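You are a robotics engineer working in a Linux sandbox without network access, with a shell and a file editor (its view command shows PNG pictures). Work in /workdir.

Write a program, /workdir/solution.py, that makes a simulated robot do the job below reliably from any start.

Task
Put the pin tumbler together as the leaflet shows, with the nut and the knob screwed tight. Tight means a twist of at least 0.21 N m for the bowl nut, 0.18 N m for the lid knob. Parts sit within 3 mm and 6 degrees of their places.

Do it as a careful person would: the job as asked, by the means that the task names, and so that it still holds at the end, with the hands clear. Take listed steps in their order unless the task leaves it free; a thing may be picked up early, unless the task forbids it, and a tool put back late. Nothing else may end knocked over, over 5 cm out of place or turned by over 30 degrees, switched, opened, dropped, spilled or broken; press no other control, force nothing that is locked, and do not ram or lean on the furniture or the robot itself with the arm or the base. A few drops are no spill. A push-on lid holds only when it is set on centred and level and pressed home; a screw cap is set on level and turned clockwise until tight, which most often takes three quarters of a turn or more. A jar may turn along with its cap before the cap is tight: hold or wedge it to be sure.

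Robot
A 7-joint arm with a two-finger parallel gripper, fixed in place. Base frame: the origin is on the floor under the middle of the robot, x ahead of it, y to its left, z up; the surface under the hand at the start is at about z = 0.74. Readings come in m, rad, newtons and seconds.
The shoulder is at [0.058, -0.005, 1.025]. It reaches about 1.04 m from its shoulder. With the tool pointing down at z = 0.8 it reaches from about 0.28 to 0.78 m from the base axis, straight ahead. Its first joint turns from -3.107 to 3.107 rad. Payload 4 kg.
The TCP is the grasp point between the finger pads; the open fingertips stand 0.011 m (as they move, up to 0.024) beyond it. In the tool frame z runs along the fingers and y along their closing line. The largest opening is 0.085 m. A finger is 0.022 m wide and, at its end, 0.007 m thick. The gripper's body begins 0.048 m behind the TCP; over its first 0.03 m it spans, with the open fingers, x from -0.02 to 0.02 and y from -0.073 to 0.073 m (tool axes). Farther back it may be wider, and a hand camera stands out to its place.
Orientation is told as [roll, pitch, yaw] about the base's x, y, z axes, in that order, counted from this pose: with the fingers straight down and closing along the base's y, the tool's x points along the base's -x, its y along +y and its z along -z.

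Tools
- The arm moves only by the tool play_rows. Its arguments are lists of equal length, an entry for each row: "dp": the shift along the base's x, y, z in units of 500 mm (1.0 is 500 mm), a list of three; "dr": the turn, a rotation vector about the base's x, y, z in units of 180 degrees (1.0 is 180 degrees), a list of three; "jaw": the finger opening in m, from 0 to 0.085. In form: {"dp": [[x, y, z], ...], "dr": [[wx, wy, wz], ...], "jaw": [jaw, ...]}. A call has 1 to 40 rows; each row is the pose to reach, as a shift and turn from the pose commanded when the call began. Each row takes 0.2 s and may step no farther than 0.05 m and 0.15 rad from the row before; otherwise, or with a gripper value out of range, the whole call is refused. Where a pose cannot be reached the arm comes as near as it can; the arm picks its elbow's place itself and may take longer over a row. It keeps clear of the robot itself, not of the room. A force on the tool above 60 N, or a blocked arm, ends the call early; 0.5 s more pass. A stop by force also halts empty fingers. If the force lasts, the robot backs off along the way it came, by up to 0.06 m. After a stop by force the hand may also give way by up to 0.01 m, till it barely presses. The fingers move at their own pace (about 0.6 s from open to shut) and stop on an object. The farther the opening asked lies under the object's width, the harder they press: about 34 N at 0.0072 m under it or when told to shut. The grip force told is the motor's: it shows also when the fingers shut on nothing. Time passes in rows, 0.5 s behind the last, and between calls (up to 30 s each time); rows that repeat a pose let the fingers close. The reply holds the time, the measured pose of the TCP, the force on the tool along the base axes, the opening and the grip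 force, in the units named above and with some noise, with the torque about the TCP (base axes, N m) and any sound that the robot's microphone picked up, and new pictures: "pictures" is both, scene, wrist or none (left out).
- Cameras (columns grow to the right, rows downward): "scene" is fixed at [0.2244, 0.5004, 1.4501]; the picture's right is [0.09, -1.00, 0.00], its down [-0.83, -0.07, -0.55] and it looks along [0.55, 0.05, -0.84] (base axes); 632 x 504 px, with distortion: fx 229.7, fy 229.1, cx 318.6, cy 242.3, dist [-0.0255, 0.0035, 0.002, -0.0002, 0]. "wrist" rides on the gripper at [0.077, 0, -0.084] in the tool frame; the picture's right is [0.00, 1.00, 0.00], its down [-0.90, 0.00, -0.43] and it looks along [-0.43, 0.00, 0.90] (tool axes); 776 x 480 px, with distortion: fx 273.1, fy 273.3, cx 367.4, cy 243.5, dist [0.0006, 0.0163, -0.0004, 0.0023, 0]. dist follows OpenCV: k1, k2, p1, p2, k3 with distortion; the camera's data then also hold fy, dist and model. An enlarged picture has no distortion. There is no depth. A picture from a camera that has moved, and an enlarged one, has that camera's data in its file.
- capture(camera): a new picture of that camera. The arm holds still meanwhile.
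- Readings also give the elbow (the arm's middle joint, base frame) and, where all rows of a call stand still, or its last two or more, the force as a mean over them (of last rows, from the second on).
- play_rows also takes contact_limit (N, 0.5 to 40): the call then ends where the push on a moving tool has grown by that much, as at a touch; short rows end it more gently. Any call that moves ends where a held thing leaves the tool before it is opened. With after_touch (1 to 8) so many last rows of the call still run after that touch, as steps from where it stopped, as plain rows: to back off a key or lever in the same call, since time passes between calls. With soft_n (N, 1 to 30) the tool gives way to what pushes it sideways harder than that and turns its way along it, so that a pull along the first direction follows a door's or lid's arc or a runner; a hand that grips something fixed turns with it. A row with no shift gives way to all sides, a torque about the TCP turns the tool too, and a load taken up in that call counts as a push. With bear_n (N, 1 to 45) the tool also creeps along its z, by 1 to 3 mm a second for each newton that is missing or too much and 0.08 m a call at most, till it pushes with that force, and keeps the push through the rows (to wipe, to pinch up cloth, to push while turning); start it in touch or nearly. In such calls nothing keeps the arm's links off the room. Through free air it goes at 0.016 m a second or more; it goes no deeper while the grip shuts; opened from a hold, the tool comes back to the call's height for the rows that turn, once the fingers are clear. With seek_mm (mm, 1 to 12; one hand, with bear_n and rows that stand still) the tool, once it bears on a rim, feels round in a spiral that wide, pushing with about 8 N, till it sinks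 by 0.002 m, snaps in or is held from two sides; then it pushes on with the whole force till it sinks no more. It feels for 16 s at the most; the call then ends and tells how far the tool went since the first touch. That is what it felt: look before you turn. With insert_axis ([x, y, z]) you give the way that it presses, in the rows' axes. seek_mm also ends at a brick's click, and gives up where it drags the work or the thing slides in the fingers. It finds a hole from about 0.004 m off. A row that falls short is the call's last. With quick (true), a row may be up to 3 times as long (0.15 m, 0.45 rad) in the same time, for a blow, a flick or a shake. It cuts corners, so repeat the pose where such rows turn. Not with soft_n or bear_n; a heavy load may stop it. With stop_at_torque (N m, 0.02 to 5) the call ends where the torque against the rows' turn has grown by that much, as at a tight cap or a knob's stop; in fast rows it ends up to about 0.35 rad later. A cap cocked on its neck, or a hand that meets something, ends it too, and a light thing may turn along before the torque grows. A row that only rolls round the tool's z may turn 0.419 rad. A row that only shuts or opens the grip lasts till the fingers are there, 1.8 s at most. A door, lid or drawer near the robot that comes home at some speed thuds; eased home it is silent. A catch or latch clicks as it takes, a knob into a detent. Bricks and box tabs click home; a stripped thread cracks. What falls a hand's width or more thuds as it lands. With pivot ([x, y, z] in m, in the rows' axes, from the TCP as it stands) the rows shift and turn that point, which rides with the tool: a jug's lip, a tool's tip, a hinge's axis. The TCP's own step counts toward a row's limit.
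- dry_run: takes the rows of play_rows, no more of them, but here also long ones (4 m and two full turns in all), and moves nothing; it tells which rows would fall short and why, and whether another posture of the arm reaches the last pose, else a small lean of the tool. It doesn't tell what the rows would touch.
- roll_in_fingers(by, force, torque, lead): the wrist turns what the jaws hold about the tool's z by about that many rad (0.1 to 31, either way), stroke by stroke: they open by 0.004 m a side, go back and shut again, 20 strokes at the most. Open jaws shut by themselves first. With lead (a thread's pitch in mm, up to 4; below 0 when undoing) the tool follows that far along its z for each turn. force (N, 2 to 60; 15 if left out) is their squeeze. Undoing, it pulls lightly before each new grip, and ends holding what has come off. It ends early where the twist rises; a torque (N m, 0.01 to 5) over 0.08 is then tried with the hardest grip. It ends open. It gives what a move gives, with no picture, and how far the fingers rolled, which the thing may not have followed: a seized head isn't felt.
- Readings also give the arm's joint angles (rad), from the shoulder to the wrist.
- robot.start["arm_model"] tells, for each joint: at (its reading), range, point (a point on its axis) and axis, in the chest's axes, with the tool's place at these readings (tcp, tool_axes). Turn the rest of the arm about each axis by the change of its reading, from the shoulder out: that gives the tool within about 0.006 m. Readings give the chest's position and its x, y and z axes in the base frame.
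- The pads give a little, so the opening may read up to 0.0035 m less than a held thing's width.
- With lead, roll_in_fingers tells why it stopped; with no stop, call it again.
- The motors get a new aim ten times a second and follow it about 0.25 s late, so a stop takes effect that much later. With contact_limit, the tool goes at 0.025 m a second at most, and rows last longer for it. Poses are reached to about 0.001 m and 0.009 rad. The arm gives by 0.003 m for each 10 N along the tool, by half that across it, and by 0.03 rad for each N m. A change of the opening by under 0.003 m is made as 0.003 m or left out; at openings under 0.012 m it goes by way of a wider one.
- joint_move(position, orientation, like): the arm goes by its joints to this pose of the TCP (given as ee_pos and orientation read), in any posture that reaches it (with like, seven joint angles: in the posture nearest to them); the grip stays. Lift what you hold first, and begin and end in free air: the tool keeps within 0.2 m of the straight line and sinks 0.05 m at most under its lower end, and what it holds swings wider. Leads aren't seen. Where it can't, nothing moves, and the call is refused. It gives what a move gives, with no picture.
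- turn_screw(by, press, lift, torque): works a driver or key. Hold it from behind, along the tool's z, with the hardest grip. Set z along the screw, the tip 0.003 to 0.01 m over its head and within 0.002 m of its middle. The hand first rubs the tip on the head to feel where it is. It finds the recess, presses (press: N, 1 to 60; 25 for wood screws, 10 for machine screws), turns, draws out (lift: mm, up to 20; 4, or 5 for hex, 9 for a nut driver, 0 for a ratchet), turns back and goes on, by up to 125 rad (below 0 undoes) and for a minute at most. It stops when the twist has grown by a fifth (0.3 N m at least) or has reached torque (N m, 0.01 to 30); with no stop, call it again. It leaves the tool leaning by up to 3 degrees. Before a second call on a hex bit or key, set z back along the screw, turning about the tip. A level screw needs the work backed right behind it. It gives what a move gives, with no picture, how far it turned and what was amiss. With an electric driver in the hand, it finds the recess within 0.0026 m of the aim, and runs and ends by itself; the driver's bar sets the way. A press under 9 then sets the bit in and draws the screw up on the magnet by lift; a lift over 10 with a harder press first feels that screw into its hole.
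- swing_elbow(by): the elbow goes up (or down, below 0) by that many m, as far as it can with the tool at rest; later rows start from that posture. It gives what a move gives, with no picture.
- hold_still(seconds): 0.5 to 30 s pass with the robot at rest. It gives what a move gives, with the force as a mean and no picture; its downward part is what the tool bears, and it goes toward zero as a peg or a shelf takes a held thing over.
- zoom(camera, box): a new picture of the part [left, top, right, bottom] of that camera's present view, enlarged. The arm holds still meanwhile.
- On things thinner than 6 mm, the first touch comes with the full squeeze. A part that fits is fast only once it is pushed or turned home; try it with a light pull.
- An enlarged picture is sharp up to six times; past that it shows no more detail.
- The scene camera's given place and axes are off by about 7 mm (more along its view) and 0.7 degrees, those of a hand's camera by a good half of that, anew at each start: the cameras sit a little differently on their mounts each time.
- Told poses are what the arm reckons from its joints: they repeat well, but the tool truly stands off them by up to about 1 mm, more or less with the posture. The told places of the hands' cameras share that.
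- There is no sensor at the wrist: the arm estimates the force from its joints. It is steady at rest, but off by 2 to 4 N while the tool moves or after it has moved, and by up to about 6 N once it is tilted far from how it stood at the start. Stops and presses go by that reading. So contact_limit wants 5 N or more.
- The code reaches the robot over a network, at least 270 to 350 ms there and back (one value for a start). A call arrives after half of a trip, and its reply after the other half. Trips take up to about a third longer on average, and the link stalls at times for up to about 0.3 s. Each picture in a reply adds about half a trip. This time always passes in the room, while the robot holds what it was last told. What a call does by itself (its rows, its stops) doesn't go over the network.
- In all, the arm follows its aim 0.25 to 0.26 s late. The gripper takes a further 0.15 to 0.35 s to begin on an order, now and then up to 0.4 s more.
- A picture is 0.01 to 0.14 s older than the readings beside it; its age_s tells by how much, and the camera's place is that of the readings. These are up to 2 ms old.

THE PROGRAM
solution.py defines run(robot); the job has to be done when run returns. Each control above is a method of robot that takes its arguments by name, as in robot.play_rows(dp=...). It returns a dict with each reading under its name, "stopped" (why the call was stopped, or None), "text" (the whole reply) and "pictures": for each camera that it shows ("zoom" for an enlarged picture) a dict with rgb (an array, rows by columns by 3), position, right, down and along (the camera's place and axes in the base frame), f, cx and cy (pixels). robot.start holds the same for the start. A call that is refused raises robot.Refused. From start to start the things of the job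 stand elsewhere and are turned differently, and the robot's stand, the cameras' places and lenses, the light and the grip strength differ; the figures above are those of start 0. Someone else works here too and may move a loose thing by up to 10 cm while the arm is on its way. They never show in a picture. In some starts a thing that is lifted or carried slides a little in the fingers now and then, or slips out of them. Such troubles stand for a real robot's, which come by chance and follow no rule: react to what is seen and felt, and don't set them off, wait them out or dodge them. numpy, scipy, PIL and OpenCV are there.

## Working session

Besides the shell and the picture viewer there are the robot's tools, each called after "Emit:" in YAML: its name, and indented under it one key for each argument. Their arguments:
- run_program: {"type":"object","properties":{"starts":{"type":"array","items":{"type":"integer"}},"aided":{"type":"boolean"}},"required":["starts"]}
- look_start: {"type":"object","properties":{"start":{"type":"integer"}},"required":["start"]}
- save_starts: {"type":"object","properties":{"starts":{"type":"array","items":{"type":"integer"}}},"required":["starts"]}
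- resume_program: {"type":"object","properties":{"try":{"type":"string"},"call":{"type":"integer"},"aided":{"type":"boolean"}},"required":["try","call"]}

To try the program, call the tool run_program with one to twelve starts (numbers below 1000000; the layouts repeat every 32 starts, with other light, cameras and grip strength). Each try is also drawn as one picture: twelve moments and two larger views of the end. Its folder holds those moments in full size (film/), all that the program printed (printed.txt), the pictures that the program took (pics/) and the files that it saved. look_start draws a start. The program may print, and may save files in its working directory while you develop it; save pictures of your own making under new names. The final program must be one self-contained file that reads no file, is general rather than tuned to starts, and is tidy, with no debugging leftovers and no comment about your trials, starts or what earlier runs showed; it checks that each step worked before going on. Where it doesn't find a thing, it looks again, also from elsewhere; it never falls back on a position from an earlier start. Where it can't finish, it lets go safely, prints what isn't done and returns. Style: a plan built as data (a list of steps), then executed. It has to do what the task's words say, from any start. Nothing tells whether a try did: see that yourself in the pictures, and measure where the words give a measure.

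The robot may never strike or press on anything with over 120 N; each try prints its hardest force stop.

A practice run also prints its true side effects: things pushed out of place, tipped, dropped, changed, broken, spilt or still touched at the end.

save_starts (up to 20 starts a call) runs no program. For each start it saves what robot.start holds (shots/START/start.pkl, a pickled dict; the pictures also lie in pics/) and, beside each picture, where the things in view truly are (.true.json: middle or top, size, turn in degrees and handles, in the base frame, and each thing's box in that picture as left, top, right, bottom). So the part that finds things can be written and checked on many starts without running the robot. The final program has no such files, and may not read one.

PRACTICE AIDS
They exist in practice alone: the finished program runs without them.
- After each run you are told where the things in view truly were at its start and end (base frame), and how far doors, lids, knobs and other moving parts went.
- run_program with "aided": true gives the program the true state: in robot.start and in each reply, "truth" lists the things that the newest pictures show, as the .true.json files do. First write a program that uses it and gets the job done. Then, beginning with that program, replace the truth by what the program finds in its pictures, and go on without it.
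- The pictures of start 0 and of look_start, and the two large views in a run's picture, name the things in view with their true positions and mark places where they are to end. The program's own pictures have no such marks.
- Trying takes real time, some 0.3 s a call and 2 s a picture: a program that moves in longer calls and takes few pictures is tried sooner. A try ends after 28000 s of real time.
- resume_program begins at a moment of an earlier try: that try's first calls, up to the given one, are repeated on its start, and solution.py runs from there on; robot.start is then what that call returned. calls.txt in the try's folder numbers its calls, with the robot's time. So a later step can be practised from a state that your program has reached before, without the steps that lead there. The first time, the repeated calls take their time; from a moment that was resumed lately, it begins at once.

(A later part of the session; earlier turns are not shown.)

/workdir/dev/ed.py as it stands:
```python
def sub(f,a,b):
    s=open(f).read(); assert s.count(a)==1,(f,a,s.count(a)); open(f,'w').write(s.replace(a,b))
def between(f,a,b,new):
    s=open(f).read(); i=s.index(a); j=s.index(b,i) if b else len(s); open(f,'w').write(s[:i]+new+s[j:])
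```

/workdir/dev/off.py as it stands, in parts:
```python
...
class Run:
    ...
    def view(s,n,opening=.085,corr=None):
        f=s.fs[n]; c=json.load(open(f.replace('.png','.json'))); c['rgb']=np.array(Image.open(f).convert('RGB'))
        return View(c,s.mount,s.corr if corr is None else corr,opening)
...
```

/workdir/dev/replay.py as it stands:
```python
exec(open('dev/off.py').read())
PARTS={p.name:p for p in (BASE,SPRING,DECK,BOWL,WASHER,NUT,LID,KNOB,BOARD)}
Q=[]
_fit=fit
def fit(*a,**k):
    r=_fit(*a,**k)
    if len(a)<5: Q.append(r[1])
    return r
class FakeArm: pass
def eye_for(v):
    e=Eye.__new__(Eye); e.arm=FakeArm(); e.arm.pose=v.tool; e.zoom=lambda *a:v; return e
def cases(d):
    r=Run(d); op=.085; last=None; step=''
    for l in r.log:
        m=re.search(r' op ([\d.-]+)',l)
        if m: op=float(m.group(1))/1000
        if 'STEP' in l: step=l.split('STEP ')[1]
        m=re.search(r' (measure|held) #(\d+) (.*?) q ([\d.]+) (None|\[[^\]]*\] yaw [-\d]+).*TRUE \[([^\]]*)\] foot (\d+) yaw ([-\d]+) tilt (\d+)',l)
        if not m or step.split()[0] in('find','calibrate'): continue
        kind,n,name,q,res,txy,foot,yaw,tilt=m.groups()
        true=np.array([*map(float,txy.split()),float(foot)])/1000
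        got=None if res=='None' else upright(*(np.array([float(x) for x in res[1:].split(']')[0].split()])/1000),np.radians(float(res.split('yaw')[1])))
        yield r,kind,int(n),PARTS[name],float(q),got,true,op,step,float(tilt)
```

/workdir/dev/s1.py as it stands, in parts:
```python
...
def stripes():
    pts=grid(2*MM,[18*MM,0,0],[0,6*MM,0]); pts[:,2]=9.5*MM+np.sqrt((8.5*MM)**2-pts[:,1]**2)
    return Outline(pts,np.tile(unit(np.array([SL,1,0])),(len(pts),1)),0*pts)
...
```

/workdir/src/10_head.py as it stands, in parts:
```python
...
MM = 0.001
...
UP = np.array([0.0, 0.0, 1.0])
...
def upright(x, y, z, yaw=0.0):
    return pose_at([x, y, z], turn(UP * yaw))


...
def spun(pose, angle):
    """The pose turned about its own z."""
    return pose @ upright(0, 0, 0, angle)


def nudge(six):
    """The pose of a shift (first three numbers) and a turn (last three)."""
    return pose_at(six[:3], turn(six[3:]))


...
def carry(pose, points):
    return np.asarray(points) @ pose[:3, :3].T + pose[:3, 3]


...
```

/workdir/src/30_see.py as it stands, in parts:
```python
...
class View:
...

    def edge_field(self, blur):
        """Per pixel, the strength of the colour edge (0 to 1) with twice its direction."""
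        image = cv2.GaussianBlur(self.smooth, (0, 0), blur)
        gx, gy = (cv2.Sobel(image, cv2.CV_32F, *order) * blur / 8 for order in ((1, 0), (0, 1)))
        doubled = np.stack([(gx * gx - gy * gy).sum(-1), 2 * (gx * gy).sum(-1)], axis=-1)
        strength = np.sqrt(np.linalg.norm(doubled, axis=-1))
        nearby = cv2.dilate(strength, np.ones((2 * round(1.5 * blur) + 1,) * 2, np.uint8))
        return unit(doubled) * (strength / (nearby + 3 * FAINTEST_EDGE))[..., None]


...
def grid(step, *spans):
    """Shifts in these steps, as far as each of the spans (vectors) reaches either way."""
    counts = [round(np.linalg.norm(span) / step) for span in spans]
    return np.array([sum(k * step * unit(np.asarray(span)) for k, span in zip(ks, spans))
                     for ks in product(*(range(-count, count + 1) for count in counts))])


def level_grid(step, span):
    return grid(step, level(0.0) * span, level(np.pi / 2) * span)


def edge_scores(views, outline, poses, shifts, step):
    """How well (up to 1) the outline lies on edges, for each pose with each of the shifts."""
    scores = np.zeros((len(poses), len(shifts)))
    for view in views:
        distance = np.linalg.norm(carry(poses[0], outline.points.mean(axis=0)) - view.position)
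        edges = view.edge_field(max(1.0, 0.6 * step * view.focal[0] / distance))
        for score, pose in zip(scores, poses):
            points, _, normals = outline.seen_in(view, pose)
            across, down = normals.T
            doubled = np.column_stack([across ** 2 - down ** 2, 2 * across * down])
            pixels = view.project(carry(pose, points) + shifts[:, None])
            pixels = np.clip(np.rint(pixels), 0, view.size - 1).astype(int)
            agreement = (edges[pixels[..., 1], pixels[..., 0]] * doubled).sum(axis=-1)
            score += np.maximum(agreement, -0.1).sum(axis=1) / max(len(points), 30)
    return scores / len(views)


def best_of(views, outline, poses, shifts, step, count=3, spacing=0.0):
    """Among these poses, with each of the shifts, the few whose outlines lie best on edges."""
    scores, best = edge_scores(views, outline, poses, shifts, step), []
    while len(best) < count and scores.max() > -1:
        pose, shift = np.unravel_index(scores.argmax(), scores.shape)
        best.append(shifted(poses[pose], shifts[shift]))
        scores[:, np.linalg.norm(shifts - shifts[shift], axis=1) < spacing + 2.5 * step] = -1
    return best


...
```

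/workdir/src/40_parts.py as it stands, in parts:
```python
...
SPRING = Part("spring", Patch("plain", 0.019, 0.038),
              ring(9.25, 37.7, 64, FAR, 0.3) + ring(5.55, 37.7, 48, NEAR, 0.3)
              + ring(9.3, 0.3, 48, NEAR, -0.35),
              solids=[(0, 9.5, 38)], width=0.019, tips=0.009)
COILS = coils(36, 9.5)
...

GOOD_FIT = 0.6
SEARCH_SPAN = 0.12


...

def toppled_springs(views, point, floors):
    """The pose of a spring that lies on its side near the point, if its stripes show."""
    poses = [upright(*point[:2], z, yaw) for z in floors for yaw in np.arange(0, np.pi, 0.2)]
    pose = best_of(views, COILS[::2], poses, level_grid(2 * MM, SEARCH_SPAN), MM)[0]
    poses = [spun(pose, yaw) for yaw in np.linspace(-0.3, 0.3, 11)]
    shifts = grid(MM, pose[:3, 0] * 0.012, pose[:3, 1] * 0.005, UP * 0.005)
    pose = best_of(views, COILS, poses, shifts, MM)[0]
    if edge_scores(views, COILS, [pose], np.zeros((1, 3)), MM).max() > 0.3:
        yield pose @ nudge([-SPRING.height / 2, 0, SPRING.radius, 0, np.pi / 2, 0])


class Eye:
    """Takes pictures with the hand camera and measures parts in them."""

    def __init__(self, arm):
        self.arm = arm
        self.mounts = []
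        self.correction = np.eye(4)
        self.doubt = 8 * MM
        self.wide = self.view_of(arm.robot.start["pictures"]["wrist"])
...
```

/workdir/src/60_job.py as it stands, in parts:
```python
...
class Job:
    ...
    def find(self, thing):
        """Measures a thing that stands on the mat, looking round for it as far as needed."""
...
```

```bash
cd /workdir && ls dev && cat dev/log.py && cat dev/extra_drop.py dev/extra_springs.py dev/s7.py dev/ed.py
```

```text
cal0.npy
corr_012_start32.npy
corr_013_start12.npy
corr_013_start13.npy
corr_013_start3.npy
e1.py
e2.py
ed.py
extra_drop.py
extra_knob.py
extra_springs.py
fit0.py
g1.py
g2.py
g3.py
g4.py
h1.py
h2.py
h3.py
h4.py
h5.py
k1.py
k2.py
lib0.py
log.py
m1.py
m2.py
m3.py
meas.py
mont.py
mv.py
off.py
pic.py
replay.py
s1.py
s2.py
s3.py
s4.py
s5.py
s6.py
s7.py
sim.py
x1.py
x2.py
x3.py
x4.py
x5.py
x6.py
x7.py
x_deck.npy
xc.py


# ======================= dev logging
import time as _time, pickle
np.set_printoptions(precision=1,suppress=True,linewidth=220)
LOG=open('log.txt','w'); STATE={}
def say(*a):
    r=STATE['arm'].reply if 'arm' in STATE else {}
    print('%6.1f'%r.get('time_s',0),*a,file=LOG); LOG.flush()
def fmt(p):
    return 'None' if p is None else '%s yaw %.0f tilt %.1f'%(p[:3,3]*1000,np.degrees(yaw_of(p)),np.degrees(tilt_of(p)))
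_note=Arm.note
def note(self,reply,aim=None):
    STATE['arm']=self
    if reply['time_s']>STATE.get('cap',1300): raise SystemError('time cap')
    before=getattr(self,'pose',None); r=_note(self,reply,aim)
    extra=[l for l in reply['text'].split('\n') if not any(l.startswith(k) for k in ('time_s','ee_pos','orientation','wrist_force','torque','opening','grip_force','joint','elbow','chest','mean force'))]
    miss='' if aim is None else 'miss %s %.1f'%(step_between(aim,self.pose)[0]*1000,np.degrees(np.linalg.norm(step_between(aim,self.pose)[1])))
    say('   arm',(self.position*1000).round(1),'lean %.0f tw %.1f'%(np.degrees(np.pi-tilt_of(self.pose)),wrist_twist(self.pose)),'F',reply['wrist_force'],'Tz %.2f'%reply['torque'][2],'op %.1f'%(self.opening*1000),'q',np.array(reply['joint angles'])[[2,4,5,6]],miss,' | '.join(e[:110] for e in extra))
    return r
Arm.note=note
_fit=fit
def fit(views,*a,**k):
    r=_fit(views,*a,**k); STATE['q']=r[1]; STATE.setdefault('qs',[]).append(round(float(r[1]),2)) if len(a)<4 else 0; return r
_view_of=Eye.view_of
def view_of(self,picture):
    STATE['pics']=STATE.get('pics',-1)+1; return _view_of(self,picture)
Eye.view_of=view_of
_measure=Eye.measure
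def measure(self,part,guess,*a,**k):
    STATE['qs']=[]; p=_measure(self,part,guess,*a,**k)
    say(' measure #%d'%STATE['pics'],part.name,'q %.2f'%max(STATE['qs']),fmt(p),'off',None if p is None else (p-guess)[:3,3]*1000,truth_of(part,guess)); return p
Eye.measure=measure
_mh=Eye.measure_held
def measure_held(self,part,held,*a,**k):
    STATE['qs']=[]; h=_mh(self,part,held,*a,**k)
    say(' held #%d'%STATE['pics'],part.name,'q %.2f'%max(STATE['qs']),None if h is None else '%s change(tool) %s %s'%(fmt(self.arm.pose@h),step_between(held,h)[0]*1000,np.degrees(step_between(held,h)[1])),truth_of(part,self.arm.pose@held)); return h
Eye.measure_held=measure_held
_sr=Job.search_round
def search_round(self,thing,point):
    STATE['qs']=[]; say(' SEARCH #%d'%(STATE['pics']+2),thing.part.name,'at',point*1000)
    for p in _sr(self,thing,point):
        say(' SIGHT',thing.part.name,'q %.2f'%STATE['q'],fmt(p),'mid',carry(p,UP*thing.part.height/2)*1000,truth_of(thing.part,p)); yield p
_ct=choose_turnover
def choose_turnover(thing,spot,tubes):
    g,h,goal=_ct(thing,spot,tubes); say(' TURNOVER grip',fmt(g),'tw %.1f crowd %.2f strain %.1f'%(wrist_twist(g),crowding(g,thing.part.jaw,tubes),strain(g)),'goal',fmt(goal),'crowd %.2f strain %.1f'%(crowding(goal@np.linalg.inv(h),thing.part.jaw,tubes),strain(goal@np.linalg.inv(h)))); return g,h,goal
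Job.search_round=search_round
_cal=Eye.calibrate
def calibrate(self,views,base):
    p=_cal(self,views,base); say(' calibrated q %.2f'%STATE['q'],fmt(p),self.correction[:3,3]*1000,np.degrees(turn_vector(self.correction[:3,:3]))); say('CORR',self.correction.round(6).tolist(),self.mount.round(6).tolist()); return p
Eye.calibrate=calibrate
_attempt=attempt
def attempt(job,step):
    STATE['job']=job; say('STEP',title(step)); return _attempt(job,step)
_T=Trouble.__init__
def _ti(self,*a): _T(self,*a); say('TROUBLE',*a)
Trouble.__init__=_ti

TRUE={'base':'tumbler base','board':'spring board','motor deck':'motor deck','bowl':'tumbler bowl','lid':'tumbler lid','lid knob':'lid knob','spring':'coil spring','washer':'thick washer','bowl nut':'bowl nut'}
SEEN={}
def truth_of(part,p):
    c=[t for t in STATE.get('truth',[]) if t['name']==TRUE[part.name]]
    if not c: return ''
    t=min(c,key=lambda t:np.linalg.norm(np.array(t['centre'])-p[:3,3]))
    return 'TRUE %s foot %.0f yaw %.0f tilt %.0f'%((np.array(t['centre'][:2])*1000).round().astype(int),t['foot_top_z'][0]*1000,t['yaw'],t['tilt'])
def dropper(f):
    def g(**k):
        n=STATE.get('drop')
        if n is not None and STATE['job'].load is not None:
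            if n<len(k['jaw']):
                w=STATE['job'].load.part.jaw; k['jaw']=k['jaw'][:n]+[w]*(len(k['jaw'])-n); STATE['drop']=None; STATE['arm'].jaw=w; say('DROP at row',n,'of',len(k['jaw']))
                if len(k['jaw'])>n+4:
                    for key in('dp','dr','jaw'): k[key]=k[key][:n+4]
                r=dict(f(**k)); r['stopped']=r['stopped'] or 'dropped'; return r
            STATE['drop']=n-len(k['jaw'])
        return f(**k)
    return g
class Spy:
    def __init__(s,r): s.r=r
    def __getattr__(s,n):
        f=getattr(s.r,n)
        if n=='play_rows': return dropper(f)
        if n not in('zoom','capture'): return f
        def g(**k):
            r=f(**k); STATE['truth']=r.get('truth',[])
            for t in STATE['truth']:
                if t['name']=='coil spring': continue
                o=SEEN.get(t['name'])
                if o is not None and np.linalg.norm(np.array(o['centre'])-t['centre'])>.004 and t['foot_top_z'][0]<.76: say('MOVED',t['name'],o['centre'],o['yaw'],'->',t['centre'],t['yaw'],'tilt',t['tilt'])
                SEEN[t['name']]=t
            return r
        return g
_run0=run
def run(robot):
    _run0(Spy(robot)); say('END')
    if 'EXTRA' in globals(): EXTRA(robot,STATE['job'])



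STATE['cap']=1700
_att2=attempt
def attempt(job,step):
    if 'rng' not in STATE: STATE['rng']=np.random.default_rng(int(job.arm.robot.start['ee_pos'][0]*1e4)+SEED)
    STATE['drop']=int(STATE['rng'].integers(*ROWS)) if step[0] is Job.put and (ONLY is None or step[1].split()[0] in ONLY) else None
    return _att2(job,step)
SEED=3; ROWS=(6,12); ONLY=("spring",)

del PLAN[11:-1]
exec(open('dev/replay.py').read())
import sys
_es=edge_scores
def edge_scores(*a):
    global LAST
    s=_es(*a); LAST=s.max(); return s
for d in sys.argv[1:]:
    r=Run(d)
    for i,l in enumerate(r.log):
        m=re.search(r'SEARCH #(\d+) spring at \[([^\]]*)\]',l)
        if not m: continue
        nxt=[x for x in r.log[i:] if 'SIGHT' in x][:1]
        n=int(m.group(1)); pt=np.array([float(x) for x in m.group(2).split()])/1000
        views=[r.view(n-1),r.view(n)]; t=time.time(); out=[]
        floors=[.74,.748,.792]
        for f in floors:
            for p in standing_springs(views,pt,f): out.append('%d,%d,%d q%.2f'%(*(p[:3,3]*1000).round(),Q[-1]))
        ly=list(toppled_springs(views,pt,floors))
        for p in ly: out.append('LY %s %.0f'%((carry(p,UP*.019)*1000).round(),np.degrees(np.arctan2(p[1,2],p[0,2]))))
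        print(d[-2:],n,' | '.join(out),'sc %.2f'%LAST,'%.0fs'%(time.time()-t),nxt[0][nxt[0].find('TRUE'):] if nxt else '')
def sub(f,a,b):
    s=open(f).read(); assert s.count(a)==1,(f,a,s.count(a)); open(f,'w').write(s.replace(a,b))
def between(f,a,b,new):
    s=open(f).read(); i=s.index(a); j=s.index(b,i) if b else len(s); open(f,'w').write(s[:i]+new+s[j:])
```

```bash
cd /workdir && python3 - <<'E'
exec(open('dev/ed.py').read())
between('src/40_parts.py','def toppled_springs','class Eye:','''def toppled_springs(views, point, floors):
    """Poses of the springs that lie on their sides round the point, told by their stripes."""
    poses = [upright(*point[:2], z, yaw) for z in floors for yaw in np.arange(0, np.pi, 0.2)]
    for guess in best_of(views, COILS[::2], poses, level_grid(2 * MM, SEARCH_SPAN), MM,
                         spacing=SPRING.width):
        shifts = grid(MM, guess[:3, 0] * 0.012, guess[:3, 1] * 0.005, UP * 0.005)
        turned = [spun(guess, yaw) for yaw in np.linspace(-0.3, 0.3, 11)]
        pose = best_of(views, COILS, turned, shifts, MM)[0]
        if edge_scores(views, COILS, [pose], np.zeros((1, 3)), MM).max() > 0.3:
            yield pose @ nudge([-SPRING.height / 2, 0, SPRING.radius, 0, np.pi / 2, 0])


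''')
E
cat dev/replay.py; cat > dev/s8.py <<'E'
exec(open('dev/replay.py').read())
import sys
_es=edge_scores; SC=[]
def edge_scores(v,o,p,s,st):
    r=_es(v,o,p,s,st)
    if len(p)==1 and len(s)==1: SC.append(r.max()); r=r+1
    return r
for d in sys.argv[1:]:
    r=Run(d)
    for i,l in enumerate(r.log):
        m=re.search(r'SEARCH #(\d+) spring at \[([^\]]*)\]',l)
        if not m: continue
        nxt=[x for x in r.log[i:] if 'SIGHT' in x][:1]
        if not nxt or 'tilt 90' not in nxt[0][nxt[0].find('TRUE'):] and len(sys.argv)>9: continue
        n=int(m.group(1)); pt=np.array([float(x) for x in m.group(2).split()])/1000
        views=[r.view(n-1),r.view(n)]; t=time.time(); out=[]
        floors=[.74,.748,.792]
        for p in toppled_springs(views,pt,floors): out.append('%s %.0f sc %.2f'%((carry(p,UP*.019)*1000).round().astype(int),np.degrees(np.arctan2(p[1,2],p[0,2])),SC[-1]))
        print(d[-2:],n,' | '.join(out),'%.0fs'%(time.time()-t),nxt[0][nxt[0].find('TRUE'):] if nxt else '')
E
(python3 dev/s8.py runs/020_start0 runs/020_start4 runs/020_start6 runs/020_start7 > /tmp/a.txt &  python3 dev/s8.py runs/020_start8 runs/020_start9 runs/020_start10 runs/020_start13 > /tmp/b.txt; wait); cat /tmp/a.txt /tmp/b.txt
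```

```text
exec(open('dev/off.py').read())
PARTS={p.name:p for p in (BASE,SPRING,DECK,BOWL,WASHER,NUT,LID,KNOB,BOARD)}
Q=[]
_fit=fit
def fit(*a,**k):
    r=_fit(*a,**k)
    if len(a)<5: Q.append(r[1])
    return r
class FakeArm: pass
def eye_for(v):
    e=Eye.__new__(Eye); e.arm=FakeArm(); e.arm.pose=v.tool; e.zoom=lambda *a:v; return e
def cases(d):
    r=Run(d); op=.085; last=None; step=''
    for l in r.log:
        m=re.search(r' op ([\d.-]+)',l)
        if m: op=float(m.group(1))/1000
        if 'STEP' in l: step=l.split('STEP ')[1]
        m=re.search(r' (measure|held) #(\d+) (.*?) q ([\d.]+) (None|\[[^\]]*\] yaw [-\d]+).*TRUE \[([^\]]*)\] foot (\d+) yaw ([-\d]+) tilt (\d+)',l)
        if not m or step.split()[0] in('find','calibrate'): continue
        kind,n,name,q,res,txy,foot,yaw,tilt=m.groups()
        true=np.array([*map(float,txy.split()),float(foot)])/1000
        got=None if res=='None' else upright(*(np.array([float(x) for x in res[1:].split(']')[0].split()])/1000),np.radians(float(res.split('yaw')[1])))
        yield r,kind,int(n),PARTS[name],float(q),got,true,op,step,float(tilt)
Still running in the background as job /tmp/bash_jobs.1000/9d41e791dfc5 (pid 5895).
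```

```bash
cat /tmp/a.txt /tmp/b.txt | cut -c1-220
```

```text
t0 18 [518 247 745] 84 sc 0.41 | [520 263 745] 84 sc 0.32 | [487 314 748] 42 sc 0.22 13s TRUE [529 179] foot 748 yaw -43 tilt 0
t0 22 [431 277 746] 172 sc 0.40 | [485 321 745] 38 sc 0.23 | [422 279 752] 167 sc 0.35 13s TRUE [500 206] foot 748 yaw -43 tilt 0
t0 26 [604 138 744] 48 sc 0.28 | [631 125 796] 48 sc 0.23 | [553 295 744] 95 sc 0.21 13s TRUE [574 237] foot 740 yaw 49 tilt 180
t0 39 [607 136 746] 39 sc 0.26 | [483 322 752] 38 sc 0.23 | [513 166 747] 38 sc 0.23 13s TRUE [510 255] foot 740 yaw -24 tilt 0
t0 51 [535 251 745] 31 sc 0.37 | [605 138 744] 49 sc 0.27 | [523 243 754] 38 sc 0.31 14s TRUE [537 255] foot 736 yaw -60 tilt 90
t0 54 [410 497 747] 3 sc 0.35 | [509 607 796] 120 sc 0.00 | [319 396 754] 120 sc 0.01 11s TRUE [414 498] foot 736 yaw -88 tilt 90
t0 57 [656  92 744] 36 sc 0.29 | [608 136 744] 36 sc 0.27 | [664  95 744] 33 sc 0.27 13s TRUE [700 111] foot 740 yaw -1 tilt 0
t0 69 [571 219 746] 49 sc 0.31 | [652  95 744] 49 sc 0.29 | [604 139 746] 49 sc 0.26 13s TRUE [573 222] foot 738 yaw -44 tilt 90
t0 72 [418 421 746] 111 sc 0.41 | [421 413 744] 115 sc 0.36 | [465 388 750] 172 sc 0.23 13s TRUE [485 376] foot 790 yaw -17 tilt 0
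t4 18 [539 222 745] 92 sc 0.37 | [558 299 745] 99 sc 0.23 | [539 212 746] 93 sc 0.32 13s TRUE [538 221] foot 737 yaw 1 tilt 90
t4 21 [565 195 744] 30 sc 0.27 | [548 293 756] 85 sc 0.21 | [575  81 752] 118 sc 0.23 13s TRUE [567 198] foot 738 yaw -63 tilt 90
t4 23 [567 196 744] 26 sc 0.29 | [709   3 746] 56 sc 0.26 | [661  38 745] 46 sc 0.23 13s TRUE [567 198] foot 738 yaw -63 tilt 90
t4 25 [561 195 746] 26 sc 0.24 | [555 301 744] 95 sc 0.21 | [471 397 746] 160 sc 0.19 13s TRUE [567 198] foot 738 yaw -63 tilt 90
t4 27 [566 197 746] 28 sc 0.32 | [483 107 744] 46 sc 0.24 | [544 105 746] 141 sc 0.23 12s TRUE [567 198] foot 738 yaw -63 tilt 90
t4 30 [552 297 754] 95 sc 0.22 | [627 208 750] 156 sc 0.21 | [478 134 756] 120 sc -0.00 12s TRUE [604 218] foot 740 yaw -108 tilt 0
t4 43 [528 183 744] 149 sc 0.41 | [662  39 744] 46 sc 0.24 | [519 190 744] 146 sc 0.37 12s TRUE [526 184] foot 736 yaw 57 tilt 90
t4 46 [553 298 746] 95 sc 0.22 | [576  80 747] 119 sc 0.23 | [500 307 756] 49 sc 0.21 12s TRUE [576 190] foot 740 yaw 68 tilt 0
t4 65 [554 300 745] 88 sc 0.22 | [607  56 745] 138 sc 0.23 | [501 304 758] 50 sc 0.22 14s TRUE [546 182] foot 740 yaw -12 tilt 0
t4 77 [553 298 745] 88 sc 0.21 | [528 299 750] 77 sc 0.20 | [502 310 754] 49 sc 0.20 12s TRUE [571 216] foot 740 yaw -3 tilt 0
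t6 19 [557 301 745] 54 sc 0.34 | [538 164 746] 38 sc 0.23 | [652 103 754] 44 sc 0.25 13s TRUE [556 300] foot 737 yaw -36 tilt 90
t6 22 [462 263 747] 19 sc 0.32 | [501 374 756] 54 sc 0.24 | [526 366 754] 77 sc 0.23 14s TRUE [583 145] foot 748 yaw -46 tilt 0
t6 26 [708  58 744] 39 sc 0.34 | [647  71 804] 74 sc 0.01 | [700  83 796] 36 sc 0.28 12s TRUE [766 180] foot 740 yaw -54 tilt 0
t6 38 [551 252 744] 115 sc 0.47 | [545 262 748] 116 sc 0.38 | [580 149 748] 127 sc 0.26 13s TRUE [583 145] foot 748 yaw -46 tilt 0
t6 63 [553 248 754] 115 sc 0.41 | [702  55 745] 42 sc 0.27 | [550 257 746] 116 sc 0.39 13s TRUE [551 251] foot 736 yaw 23 tilt 90
t6 66 [555 255 747] 92 sc 0.44 | [608 120 750] 129 sc 0.26 | [556 264 744] 88 sc 0.39 13s TRUE [611 117] foot 748 yaw -46 tilt 0
t6 90 [543 263 744] 95 sc 0.40 | [609 216 744] 144 sc 0.39 | [658 101 747] 36 sc 0.27 13s TRUE [611 216] foot 736 yaw 54 tilt 90
t6 93 [546 251 745] 88 sc 0.44 | [544 265 756] 92 sc 0.32 | [555 368 750] 95 sc 0.24 13s TRUE [537 300] foot 740 yaw -171 tilt 0
t6 104 [704  54 744] 39 sc 0.29 | [549 249 754] 87 sc 0.39 | [660  98 748] 34 sc 0.27 13s TRUE [547 253] foot 737 yaw -3 tilt 90
t6 107 [589 245 744] 76 sc 0.38 | [571 125 744] 36 sc 0.25 | [592 167 746] 38 sc 0.25 14s TRUE [589 244] foot 736 yaw -17 tilt 90
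t6 110 [713  55 752] 39 sc 0.32 | [707  77 798] 39 sc 0.26 | [654  76 796] 110 sc 0.12 12s TRUE [765 181] foot 740 yaw 67 tilt 0
t7 18 [593 263 745] 92 sc 0.25 | [579 195 746] 47 sc 0.26 | [524 284 744] 41 sc 0.25 13s TRUE [579 198] foot 740 yaw -40 tilt 90
t7 20 [707 -29 745] 42 sc 0.29 | [668  17 744] 34 sc 0.25 | [672 -58 744] 28 sc 0.26 13s TRUE [579 198] foot 740 yaw -40 tilt 90
t7 22 [578 194 744] 57 sc 0.32 | [571 189 750] 50 sc 0.27 | [504 366 748] 157 sc 0.24 13s TRUE [579 198] foot 740 yaw -40 tilt 90
t7 25 [646 213 744] 54 sc 0.31 | [553 123 796] 86 sc 0.02 | [586  95 802] 128 sc 0.09 12s TRUE [647 216] foot 737 yaw -42 tilt 90
t7 28 [803  65 744] 47 sc 0.31 | [717 -33 754] 30 sc 0.33 | [908  52 744] 8 sc 0.22 13s TRUE [801  62] foot 740 yaw -40 tilt 90
t7 31 [510 300 752] 19 sc 0.26 | [603 273 744] 97 sc 0.24 | [523 284 746] 38 sc 0.25 12s TRUE [494 189] foot 740 yaw -74 tilt 180
t7 43 [585 150 747] 126 sc 0.44 | [579 157 744] 126 sc 0.39 | [592 263 744] 95 sc 0.25 13s TRUE [584 151] foot 738 yaw 35 tilt 90
t7 46 [626 154 745] 148 sc 0.42 | [666  18 748] 36 sc 0.28 | [619 158 746] 142 sc 0.38 13s TRUE [625 154] foot 738 yaw 53 tilt 90
t7 49 [709 -33 744] 28 sc 0.35 | [709  -5 800] 28 sc 0.27 | [906  52 745] 11 sc 0.23 12s TRUE [800  65] foot 740 yaw 48 tilt 0
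t7 61 [583 152 750] 34 sc 0.27 | [603  26 750] 30 sc 0.24 | [592 263 747] 95 sc 0.24 13s TRUE [595 165] foot 737 yaw -50 tilt 90
t7 63 [707 -32 744] 42 sc 0.28 | [592 161 748] 39 sc 0.27 | [670 -57 745] 24 sc 0.25 13s TRUE [595 165] foot 737 yaw -50 tilt 90
t7 65 [664 329 796] 86 sc 0.00 | [583 154 746] 38 sc 0.31 | [666 351 752] 86 sc 0.00 11s TRUE [595 165] foot 737 yaw -50 tilt 90
t7 67 [580 151 746] 39 sc 0.28 | [519 121 744] 31 sc 0.24 | [532  96 746] 41 sc 0.24 12s TRUE [595 165] foot 737 yaw -50 tilt 90
t7 69 [583 153 744] 38 sc 0.29 | [564 107 796] 120 sc 0.03 | [552 135 806] 86 sc 0.00 11s TRUE [595 165] foot 737 yaw -50 tilt 90
t7 72 [582 151 750] 38 sc 0.31 | [592 161 750] 38 sc 0.30 | [588 258 748] 92 sc 0.24 13s TRUE [595 165] foot 737 yaw -50 tilt 90
t7 75 [667  17 747] 34 sc 0.27 | [639 162 744] 57 sc 0.27 | [598  31 748] 23 sc 0.24 12s TRUE [639 165] foot 738 yaw -36 tilt 90
t7 77 [707 -32 745] 39 sc 0.29 | [667  13 745] 28 sc 0.26 | [599  31 744] 26 sc 0.25 12s TRUE [639 165] foot 738 yaw -36 tilt 90
t7 79 [635 162 750] 57 sc 0.32 | [647 348 760] 96 sc 0.26 | [590 261 744] 88 sc 0.22 12s TRUE [639 165] foot 738 yaw -36 tilt 90
t7 82 [707 -34 744] 31 sc 0.35 | [710  -6 798] 28 sc 0.28 | [708 -40 744] 17 sc 0.32 12s TRUE [800  65] foot 740 yaw 109 tilt 180
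t7 94 [709 -34 744] 38 sc 0.29 | [668  15 747] 31 sc 0.26 | [602  26 744] 31 sc 0.25 12s TRUE [610  88] foot 748 yaw -43 tilt 0
t8 19 [459 367 745] 34 sc 0.40 | [454 363 744] 28 sc 0.38 | [634 167 750] 44 sc 0.26 13s TRUE [457 367] foot 738 yaw 121 tilt 90
t8 22 [464 368 745] 5 sc 0.40 | [474 369 745] 5 sc 0.33 | [605 341 746] 100 sc 0.20 12s TRUE [463 368] foot 738 yaw 92 tilt 90
t8 25 [513 369 746] 26 sc 0.22 | [526 349 754] 49 sc 0.22 | [512 218 750] 42 sc 0.22 13s TRUE [455 299] foot 740 yaw -89 tilt 0
t8 37 [626 343 752] 119 sc 0.11 | [637 165 750] 38 sc 0.24 | [587 347 796] 143 sc 0.14 12s TRUE [527 250] foot 748 yaw -33 tilt 0
t8 49 [633 170 746] 53 sc 0.25 | [677 129 750] 58 sc 0.27 | [570 166 746] 41 sc 0.22 13s TRUE [549 243] foot 748 yaw -27 tilt 0
t8 61 [688 120 744] 34 sc 0.29 | [644 166 744] 34 sc 0.25 | [677 133 754] 57 sc 0.26 13s TRUE [584 263] foot 740 yaw -14 tilt 0
t9 19 [567 238 747] 28 sc 0.36 | [504 154 760] 46 sc 0.26 | [512 147 750] 42 sc 0.26 13s TRUE [571 241] foot 736 yaw -63 tilt 90
t9 22 [587 332 744] 88 sc 0.24 | [538 344 752] 50 sc 0.21 | [553 193 746] 46 sc 0.21 13s TRUE [604 257] foot 740 yaw -32 tilt 0
t9 34 [668  77 747] 38 sc 0.27 | [515 145 752] 42 sc 0.26 | [501 159 752] 46 sc 0.25 13s TRUE [558 214] foot 740 yaw -30 tilt 0
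t9 46 [707  42 752] 54 sc 0.27 | [667  78 745] 41 sc 0.26 | [504 157 758] 42 sc 0.26 13s TRUE [581 155] foot 748 yaw -30 tilt 0
t9 58 [714  36 744] 49 sc 0.29 | [667  80 744] 45 sc 0.26 | [683   2 747] 39 sc 0.24 13s TRUE [620  94] foot 748 yaw -55 tilt 0
t9 63 [712  36 744] 53 sc 0.29 | [669  76 745] 36 sc 0.26 | [682   3 750] 38 sc 0.24 13s TRUE [620  94] foot 748 yaw -62 tilt 0
10 19 [444 290 750] 34 sc 0.23 | [523 264 748] 99 sc 0.23 | [551  99 748] 138 sc 0.22 13s TRUE [488 192] foot 748 yaw -34 tilt 0
10 31 [618  68 745] 34 sc 0.22 | [463 269 754] 50 sc 0.22 | [520 262 750] 95 sc 0.23 13s TRUE [503 162] foot 748 yaw -41 tilt 0
10 43 [547  74 745] 38 sc 0.22 | [616  67 747] 31 sc 0.22 | [458 155 744] 39 sc 0.22 13s TRUE [518 155] foot 748 yaw -24 tilt 0
10 45 [626  -8 756] 46 sc 0.23 | [518 149 750] 88 sc 0.25 | [660  25 750] 36 sc 0.23 13s TRUE [518 155] foot 748 yaw -24 tilt 0
10 68 [631  -4 745] 42 sc 0.23 | [657  31 747] 50 sc 0.24 | [611  71 744] 48 sc 0.22 13s TRUE [533 114] foot 748 yaw -67 tilt 0
10 80 [563 173 745] 46 sc 0.29 | [662  27 745] 41 sc 0.24 | [546  72 746] 39 sc 0.23 13s TRUE [566 176] foot 737 yaw -44 tilt 90
10 82 [631  -8 744] 49 sc 0.24 | [659  30 746] 46 sc 0.23 | [544  72 744] 38 sc 0.24 13s TRUE [566 176] foot 737 yaw -44 tilt 90
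10 84 [568 177 744] 53 sc 0.33 | [439 365 747] 126 sc 0.29 | [576 359 750] 100 sc 0.25 13s TRUE [566 176] foot 737 yaw -44 tilt 90
10 87 [662  24 745] 36 sc 0.29 | [623  72 748] 31 sc 0.28 | [644   9 745] 89 sc 0.20 13s TRUE [715  79] foot 740 yaw -4 tilt 0
10 89 [661  24 744] 34 sc 0.24 | [634  -8 745] 54 sc 0.21 | [643   7 748] 78 sc 0.22 13s TRUE [715  79] foot 740 yaw -4 tilt 0
13 19 [554 245 745] 72 sc 0.32 | [514 195 746] 36 sc 0.22 | [545 168 744] 34 sc 0.22 13s TRUE [551 242] foot 738 yaw -22 tilt 108
13 22 [505 271 744] 0 sc 0.36 | [528 354 745] 42 sc 0.24 | [507 374 745] 19 sc 0.24 13s TRUE [592 149] foot 748 yaw -44 tilt 0
13 26 [552 280 747] 8 sc 0.37 | [556 282 744] 11 sc 0.36 | [527 355 745] 42 sc 0.24 12s TRUE [552 281] foot 739 yaw -78 tilt 90
13 29 [492 271 745] 179 sc 0.38 | [527 355 746] 42 sc 0.24 | [547 164 750] 34 sc 0.22 13s TRUE [493 271] foot 738 yaw -93 tilt 90
13 32 [610 366 747] 132 sc 0.05 | [525 356 745] 42 sc 0.24 | [596 345 796] 143 sc 0.08 11s TRUE [495 273] foot 740 yaw 180 tilt 180
13 44 [588 237 745] 28 sc 0.35 | [671 104 746] 36 sc 0.27 | [575 230 744] 31 sc 0.30 13s TRUE [589 239] foot 736 yaw -62 tilt 90
13 47 [592 269 750] 138 sc 0.42 | [586 272 758] 141 sc 0.36 | [566 208 745] 42 sc 0.24 13s TRUE [595 265] foot 736 yaw -129 tilt 90
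13 50 [593 333 744] 95 sc 0.24 | [516 194 745] 38 sc 0.23 | [566 206 744] 38 sc 0.23 13s TRUE [593 268] foot 740 yaw 3 tilt 0
13 62 [595 334 747] 96 sc 0.23 | [566 205 744] 39 sc 0.24 | [516 194 744] 38 sc 0.23 14s TRUE [559 274] foot 740 yaw -10 tilt 0
13 74 [605 273 744] 84 sc 0.39 | [671 106 750] 34 sc 0.28 | [595 337 744] 102 sc 0.24 14s TRUE [604 271] foot 736 yaw -10 tilt 90
13 77 [590 335 744] 95 sc 0.24 | [624 152 744] 38 sc 0.24 | [596 178 745] 42 sc 0.23 13s  
13 87 [717  62 744] 45 sc 0.30 | [672 105 744] 38 sc 0.27 | [510 185 745] 39 sc 0.24 13s TRUE [620 121] foot 748 yaw 35 tilt 180
```

```bash
cd /workdir && cat > dev/s9.py <<'E'
exec(open('dev/replay.py').read())
import sys
_es=edge_scores; SC=[]
def edge_scores(v,o,p,s,st):
    r=_es(v,o,p,s,st)
    if len(p)==1 and len(s)==1: SC.append(r.max()); r=r+1
    return r
FAINTEST_EDGE=float(sys.argv[1])
C={0:[26,57,69],4:[21,25,77],6:[22,26,110],7:[18,20,28,49,61,63,75,82],9:[58],10:[80,87],13:[19,87]}
for s,ns in C.items():
    r=Run('runs/020_start%d'%s)
    for i,l in enumerate(r.log):
        m=re.search(r'SEARCH #(\d+) spring at \[([^\]]*)\]',l)
        if not m or int(m.group(1)) not in ns: continue
        nxt=[x for x in r.log[i:] if 'SIGHT' in x][:1]
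        n=int(m.group(1)); pt=np.array([float(x) for x in m.group(2).split()])/1000
        views=[r.view(n-1),r.view(n)]; t=time.time(); out=[]
        floors=[.74,.748]
        for p in toppled_springs(views,pt,floors): out.append('%s %.0f sc %.2f'%((carry(p,UP*.019)*1000).round().astype(int),np.degrees(np.arctan2(p[1,2],p[0,2])),SC[-1]))
        print(s,n,' | '.join(out),nxt[0][nxt[0].find('TRUE'):] if nxt else '')
E
(python3 dev/s9.py 6 > /tmp/a.txt &  python3 dev/s9.py 20 > /tmp/b.txt; wait); cat /tmp/a.txt; echo; cat /tmp/b.txt
```

```text
0 26 [605 137 746] 48 sc 0.17 | [592 122 747] 102 sc 0.13 | [573 136 752] 134 sc 0.13 TRUE [574 237] foot 740 yaw 49 tilt 180
0 57 [652  95 746] 46 sc 0.17 | [605 138 744] 46 sc 0.16 | [642  76 744] 70 sc 0.12 TRUE [700 111] foot 740 yaw -1 tilt 0
0 69 [571 219 745] 47 sc 0.25 | [653  93 746] 46 sc 0.16 | [564 212 746] 46 sc 0.23 TRUE [573 222] foot 738 yaw -44 tilt 90
4 21 [565 195 744] 30 sc 0.21 | [576  82 754] 115 sc 0.14 | [543 104 745] 121 sc 0.14 TRUE [567 198] foot 738 yaw -63 tilt 90
4 25 [569 198 744] 28 sc 0.18 | [553 303 754] 95 sc 0.10 | [573 202 747] 28 sc 0.16 TRUE [567 198] foot 738 yaw -63 tilt 90
4 77 [573 217 744] 118 sc 0.12 | [553 298 745] 88 sc 0.11 | [526 299 750] 70 sc 0.09 TRUE [571 216] foot 740 yaw -3 tilt 0
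6 22 [464 263 747] 19 sc 0.25 | [473 268 744] 26 sc 0.22 | [582 146 756] 141 sc 0.14 TRUE [583 145] foot 748 yaw -46 tilt 0
6 26 [704  54 744] 39 sc 0.20 | [763 183 752] 131 sc 0.12 | [865 176 745] 8 sc 0.13 TRUE [766 180] foot 740 yaw -54 tilt 0
6 110 [707  51 750] 47 sc 0.18 | [645  78 758] 96 sc 0.11 | [767 182 744] 111 sc 0.12 TRUE [765 181] foot 740 yaw 67 tilt 0
7 18 [579 195 746] 47 sc 0.21 | [620  41 752] 133 sc 0.14 | [585  84 746] 126 sc 0.14 TRUE [579 198] foot 740 yaw -40 tilt 90
7 20 [636  22 745] 123 sc 0.17 | [708 -35 744] 34 sc 0.17 | [670  13 744] 28 sc 0.15 TRUE [579 198] foot 740 yaw -40 tilt 90
7 28 [798  59 744] 50 sc 0.24 | [804  66 745] 54 sc 0.24 | [717 -33 754] 30 sc 0.17 TRUE [801  62] foot 740 yaw -40 tilt 90
7 49 [707 -37 744] 30 sc 0.20 | [908  53 745] 10 sc 0.13 | [688 -47 756] 120 sc 0.09 TRUE [800  65] foot 740 yaw 48 tilt 0
7 61 [592 161 750] 45 sc 0.21 | [583 151 747] 34 sc 0.20 | [627  28 756] 129 sc 0.15 TRUE [595 165] foot 737 yaw -50 tilt 90
7 63 [592 161 748] 39 sc 0.21 | [634  24 745] 123 sc 0.16 | [706 -34 744] 41 sc 0.16 TRUE [595 165] foot 737 yaw -50 tilt 90
7 75 [639 162 744] 57 sc 0.21 | [666  15 744] 38 sc 0.16 | [633  20 752] 129 sc 0.15 TRUE [639 165] foot 738 yaw -36 tilt 90
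7 82 [705 -37 744] 28 sc 0.20 | [693 -51 754] 85 sc 0.06 | [908  52 744] 7 sc 0.13 TRUE [800  65] foot 740 yaw 109 tilt 180
9 58 [712  35 746] 46 sc 0.16 | [670  77 745] 36 sc 0.15 | [631  82 750] 136 sc 0.15 TRUE [620  94] foot 748 yaw -55 tilt 0
10 80 [564 175 745] 49 sc 0.23 | [559 171 752] 53 sc 0.19 | [662  27 744] 45 sc 0.14 TRUE [566 176] foot 737 yaw -44 tilt 90
10 87 [662  24 745] 36 sc 0.17 | [612  66 744] 31 sc 0.15 | [643   9 744] 74 sc 0.14 TRUE [715  79] foot 740 yaw -4 tilt 0
13 19 [554 245 745] 72 sc 0.25 | [550 234 752] 73 sc 0.23 | [630 112 756] 134 sc 0.14 TRUE [551 242] foot 738 yaw -22 tilt 108
13 87 [714  62 744] 48 sc 0.17 | [672 105 744] 39 sc 0.16 | [634 110 750] 131 sc 0.16 TRUE [620 121] foot 748 yaw 35 tilt 180

0 26 [607 135 748] 34 sc 0.09 | [592 122 747] 102 sc 0.08 | [573 136 752] 134 sc 0.07 TRUE [574 237] foot 740 yaw 49 tilt 180
0 57 [605 138 744] 46 sc 0.08 | [652  95 746] 46 sc 0.08 | [593 124 752] 21 sc 0.07 TRUE [700 111] foot 740 yaw -1 tilt 0
0 69 [571 219 745] 47 sc 0.15 | [564 212 746] 46 sc 0.13 | [610 134 747] 32 sc 0.08 TRUE [573 222] foot 738 yaw -44 tilt 90
4 21 [565 195 750] 30 sc 0.13 | [575 198 746] 26 sc 0.11 | [549  95 756] 105 sc 0.07 TRUE [567 198] foot 738 yaw -63 tilt 90
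4 25 [562 197 754] 24 sc 0.11 | [573 202 747] 28 sc 0.09 | [555 192 752] 30 sc 0.08 TRUE [567 198] foot 738 yaw -63 tilt 90
4 77 [573 218 745] 116 sc 0.07 | [494 120 756] 124 sc 0.06 | [553 298 745] 88 sc 0.05 TRUE [571 216] foot 740 yaw -3 tilt 0
6 22 [465 262 745] 26 sc 0.16 | [473 268 744] 26 sc 0.13 | [582 146 756] 141 sc 0.08 TRUE [583 145] foot 748 yaw -46 tilt 0
6 26 [704  57 752] 39 sc 0.09 | [766 182 754] 120 sc 0.07 | [641  83 762] 88 sc 0.02 TRUE [766 180] foot 740 yaw -54 tilt 0
6 110 [704  50 744] 50 sc 0.09 | [767 183 750] 111 sc 0.07 | [644  77 760] 81 sc 0.07 TRUE [765 181] foot 740 yaw 67 tilt 0
7 18 [579 195 746] 47 sc 0.12 | [611  51 754] 133 sc 0.08 | [585  85 745] 129 sc 0.08 TRUE [579 198] foot 740 yaw -40 tilt 90
7 20 [636  22 750] 123 sc 0.10 | [577 190 754] 54 sc 0.13 | [644   7 744] 123 sc 0.08 TRUE [579 198] foot 740 yaw -40 tilt 90
7 28 [798  59 744] 50 sc 0.15 | [804  66 745] 54 sc 0.14 | [713 -37 744] 19 sc 0.08 TRUE [801  62] foot 740 yaw -40 tilt 90
7 49 [707 -36 746] 30 sc 0.10 | [801  66 750] 103 sc 0.07 | [682 -40 752] 120 sc 0.02 TRUE [800  65] foot 740 yaw 48 tilt 0
7 61 [593 160 750] 38 sc 0.13 | [583 150 747] 38 sc 0.11 | [627  28 758] 129 sc 0.09 TRUE [595 165] foot 737 yaw -50 tilt 90
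7 63 [592 161 748] 39 sc 0.12 | [633  22 756] 123 sc 0.09 | [660  10 746] 31 sc 0.08 TRUE [595 165] foot 737 yaw -50 tilt 90
7 75 [638 163 744] 57 sc 0.13 | [634  19 752] 129 sc 0.09 | [665  16 748] 32 sc 0.08 TRUE [639 165] foot 738 yaw -36 tilt 90
7 82 [705 -37 744] 28 sc 0.10 | [803  65 744] 103 sc 0.07 | [693 -49 754] 85 sc 0.03 TRUE [800  65] foot 740 yaw 109 tilt 180
9 58 [634  79 754] 129 sc 0.09 | [665  81 745] 53 sc 0.08 | [651  64 748] 178 sc 0.08 TRUE [620  94] foot 748 yaw -55 tilt 0
10 80 [563 173 745] 46 sc 0.14 | [561 169 758] 49 sc 0.12 | [594  55 750] 119 sc 0.08 TRUE [566 176] foot 737 yaw -44 tilt 90
10 87 [612  66 744] 31 sc 0.08 | [662  24 745] 36 sc 0.08 | [643  11 745] 74 sc 0.07 TRUE [715  79] foot 740 yaw -4 tilt 0
13 19 [554 245 745] 72 sc 0.15 | [630 114 758] 131 sc 0.08 | [652  88 750] 142 sc 0.08 TRUE [551 242] foot 738 yaw -22 tilt 108
13 87 [717  62 744] 45 sc 0.08 | [671 104 745] 39 sc 0.09 | [634 110 750] 131 sc 0.09 TRUE [620 121] foot 748 yaw 35 tilt 180
```

```bash
cd /workdir && python3 - <<'E'
exec(open('dev/ed.py').read())
f='src/30_see.py'
sub(f,'def edge_field(self, blur):\n        """Per pixel, the strength of the colour edge (0 to 1) with twice its direction."""','def edge_field(self, blur, faint):\n        """Per pixel, the strength of the colour edge (0 to 1) with twice its direction.\n\n        An edge as weak as `faint` counts half.\n        """')
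sub(f,'(nearby + 3 * FAINTEST_EDGE)','(nearby + faint)')
sub(f,'def edge_scores(views, outline, poses, shifts, step):','def edge_scores(views, outline, poses, shifts, step, faint=3 * FAINTEST_EDGE):')
sub(f,'view.focal[0] / distance))','view.focal[0] / distance), faint)')
sub(f,'def best_of(views, outline, poses, shifts, step, count=3, spacing=0.0):','def best_of(views, outline, poses, shifts, step, count=3, spacing=0.0, **options):')
sub(f,'scores, best = edge_scores(views, outline, poses, shifts, step), []','scores, best = edge_scores(views, outline, poses, shifts, step, **options), []')
f='src/40_parts.py'
sub(f,'spacing=SPRING.width):','spacing=SPRING.width, faint=GLINT):')
sub(f,'pose = best_of(views, COILS, turned, shifts, MM)[0]','pose = best_of(views, COILS, turned, shifts, MM, faint=GLINT)[0]')
sub(f,'np.zeros((1, 3)), MM).max() > 0.3:','np.zeros((1, 3)), MM, GLINT).max() > 0.107:')
sub(f,'GOOD_FIT = 0.6\n','GOOD_FIT = 0.6\nGLINT = 60\n')
E
sed -i 's/^SEED=.*/SEED=11; ROWS=(5,12); ONLY=("spring",)/' dev/extra_drop.py
cat src/*.py dev/log.py dev/extra_drop.py dev/extra_springs.py > solution.py && python3 -c "
import solution" && rm -f log.txt && echo ok
```

```text
ok
```

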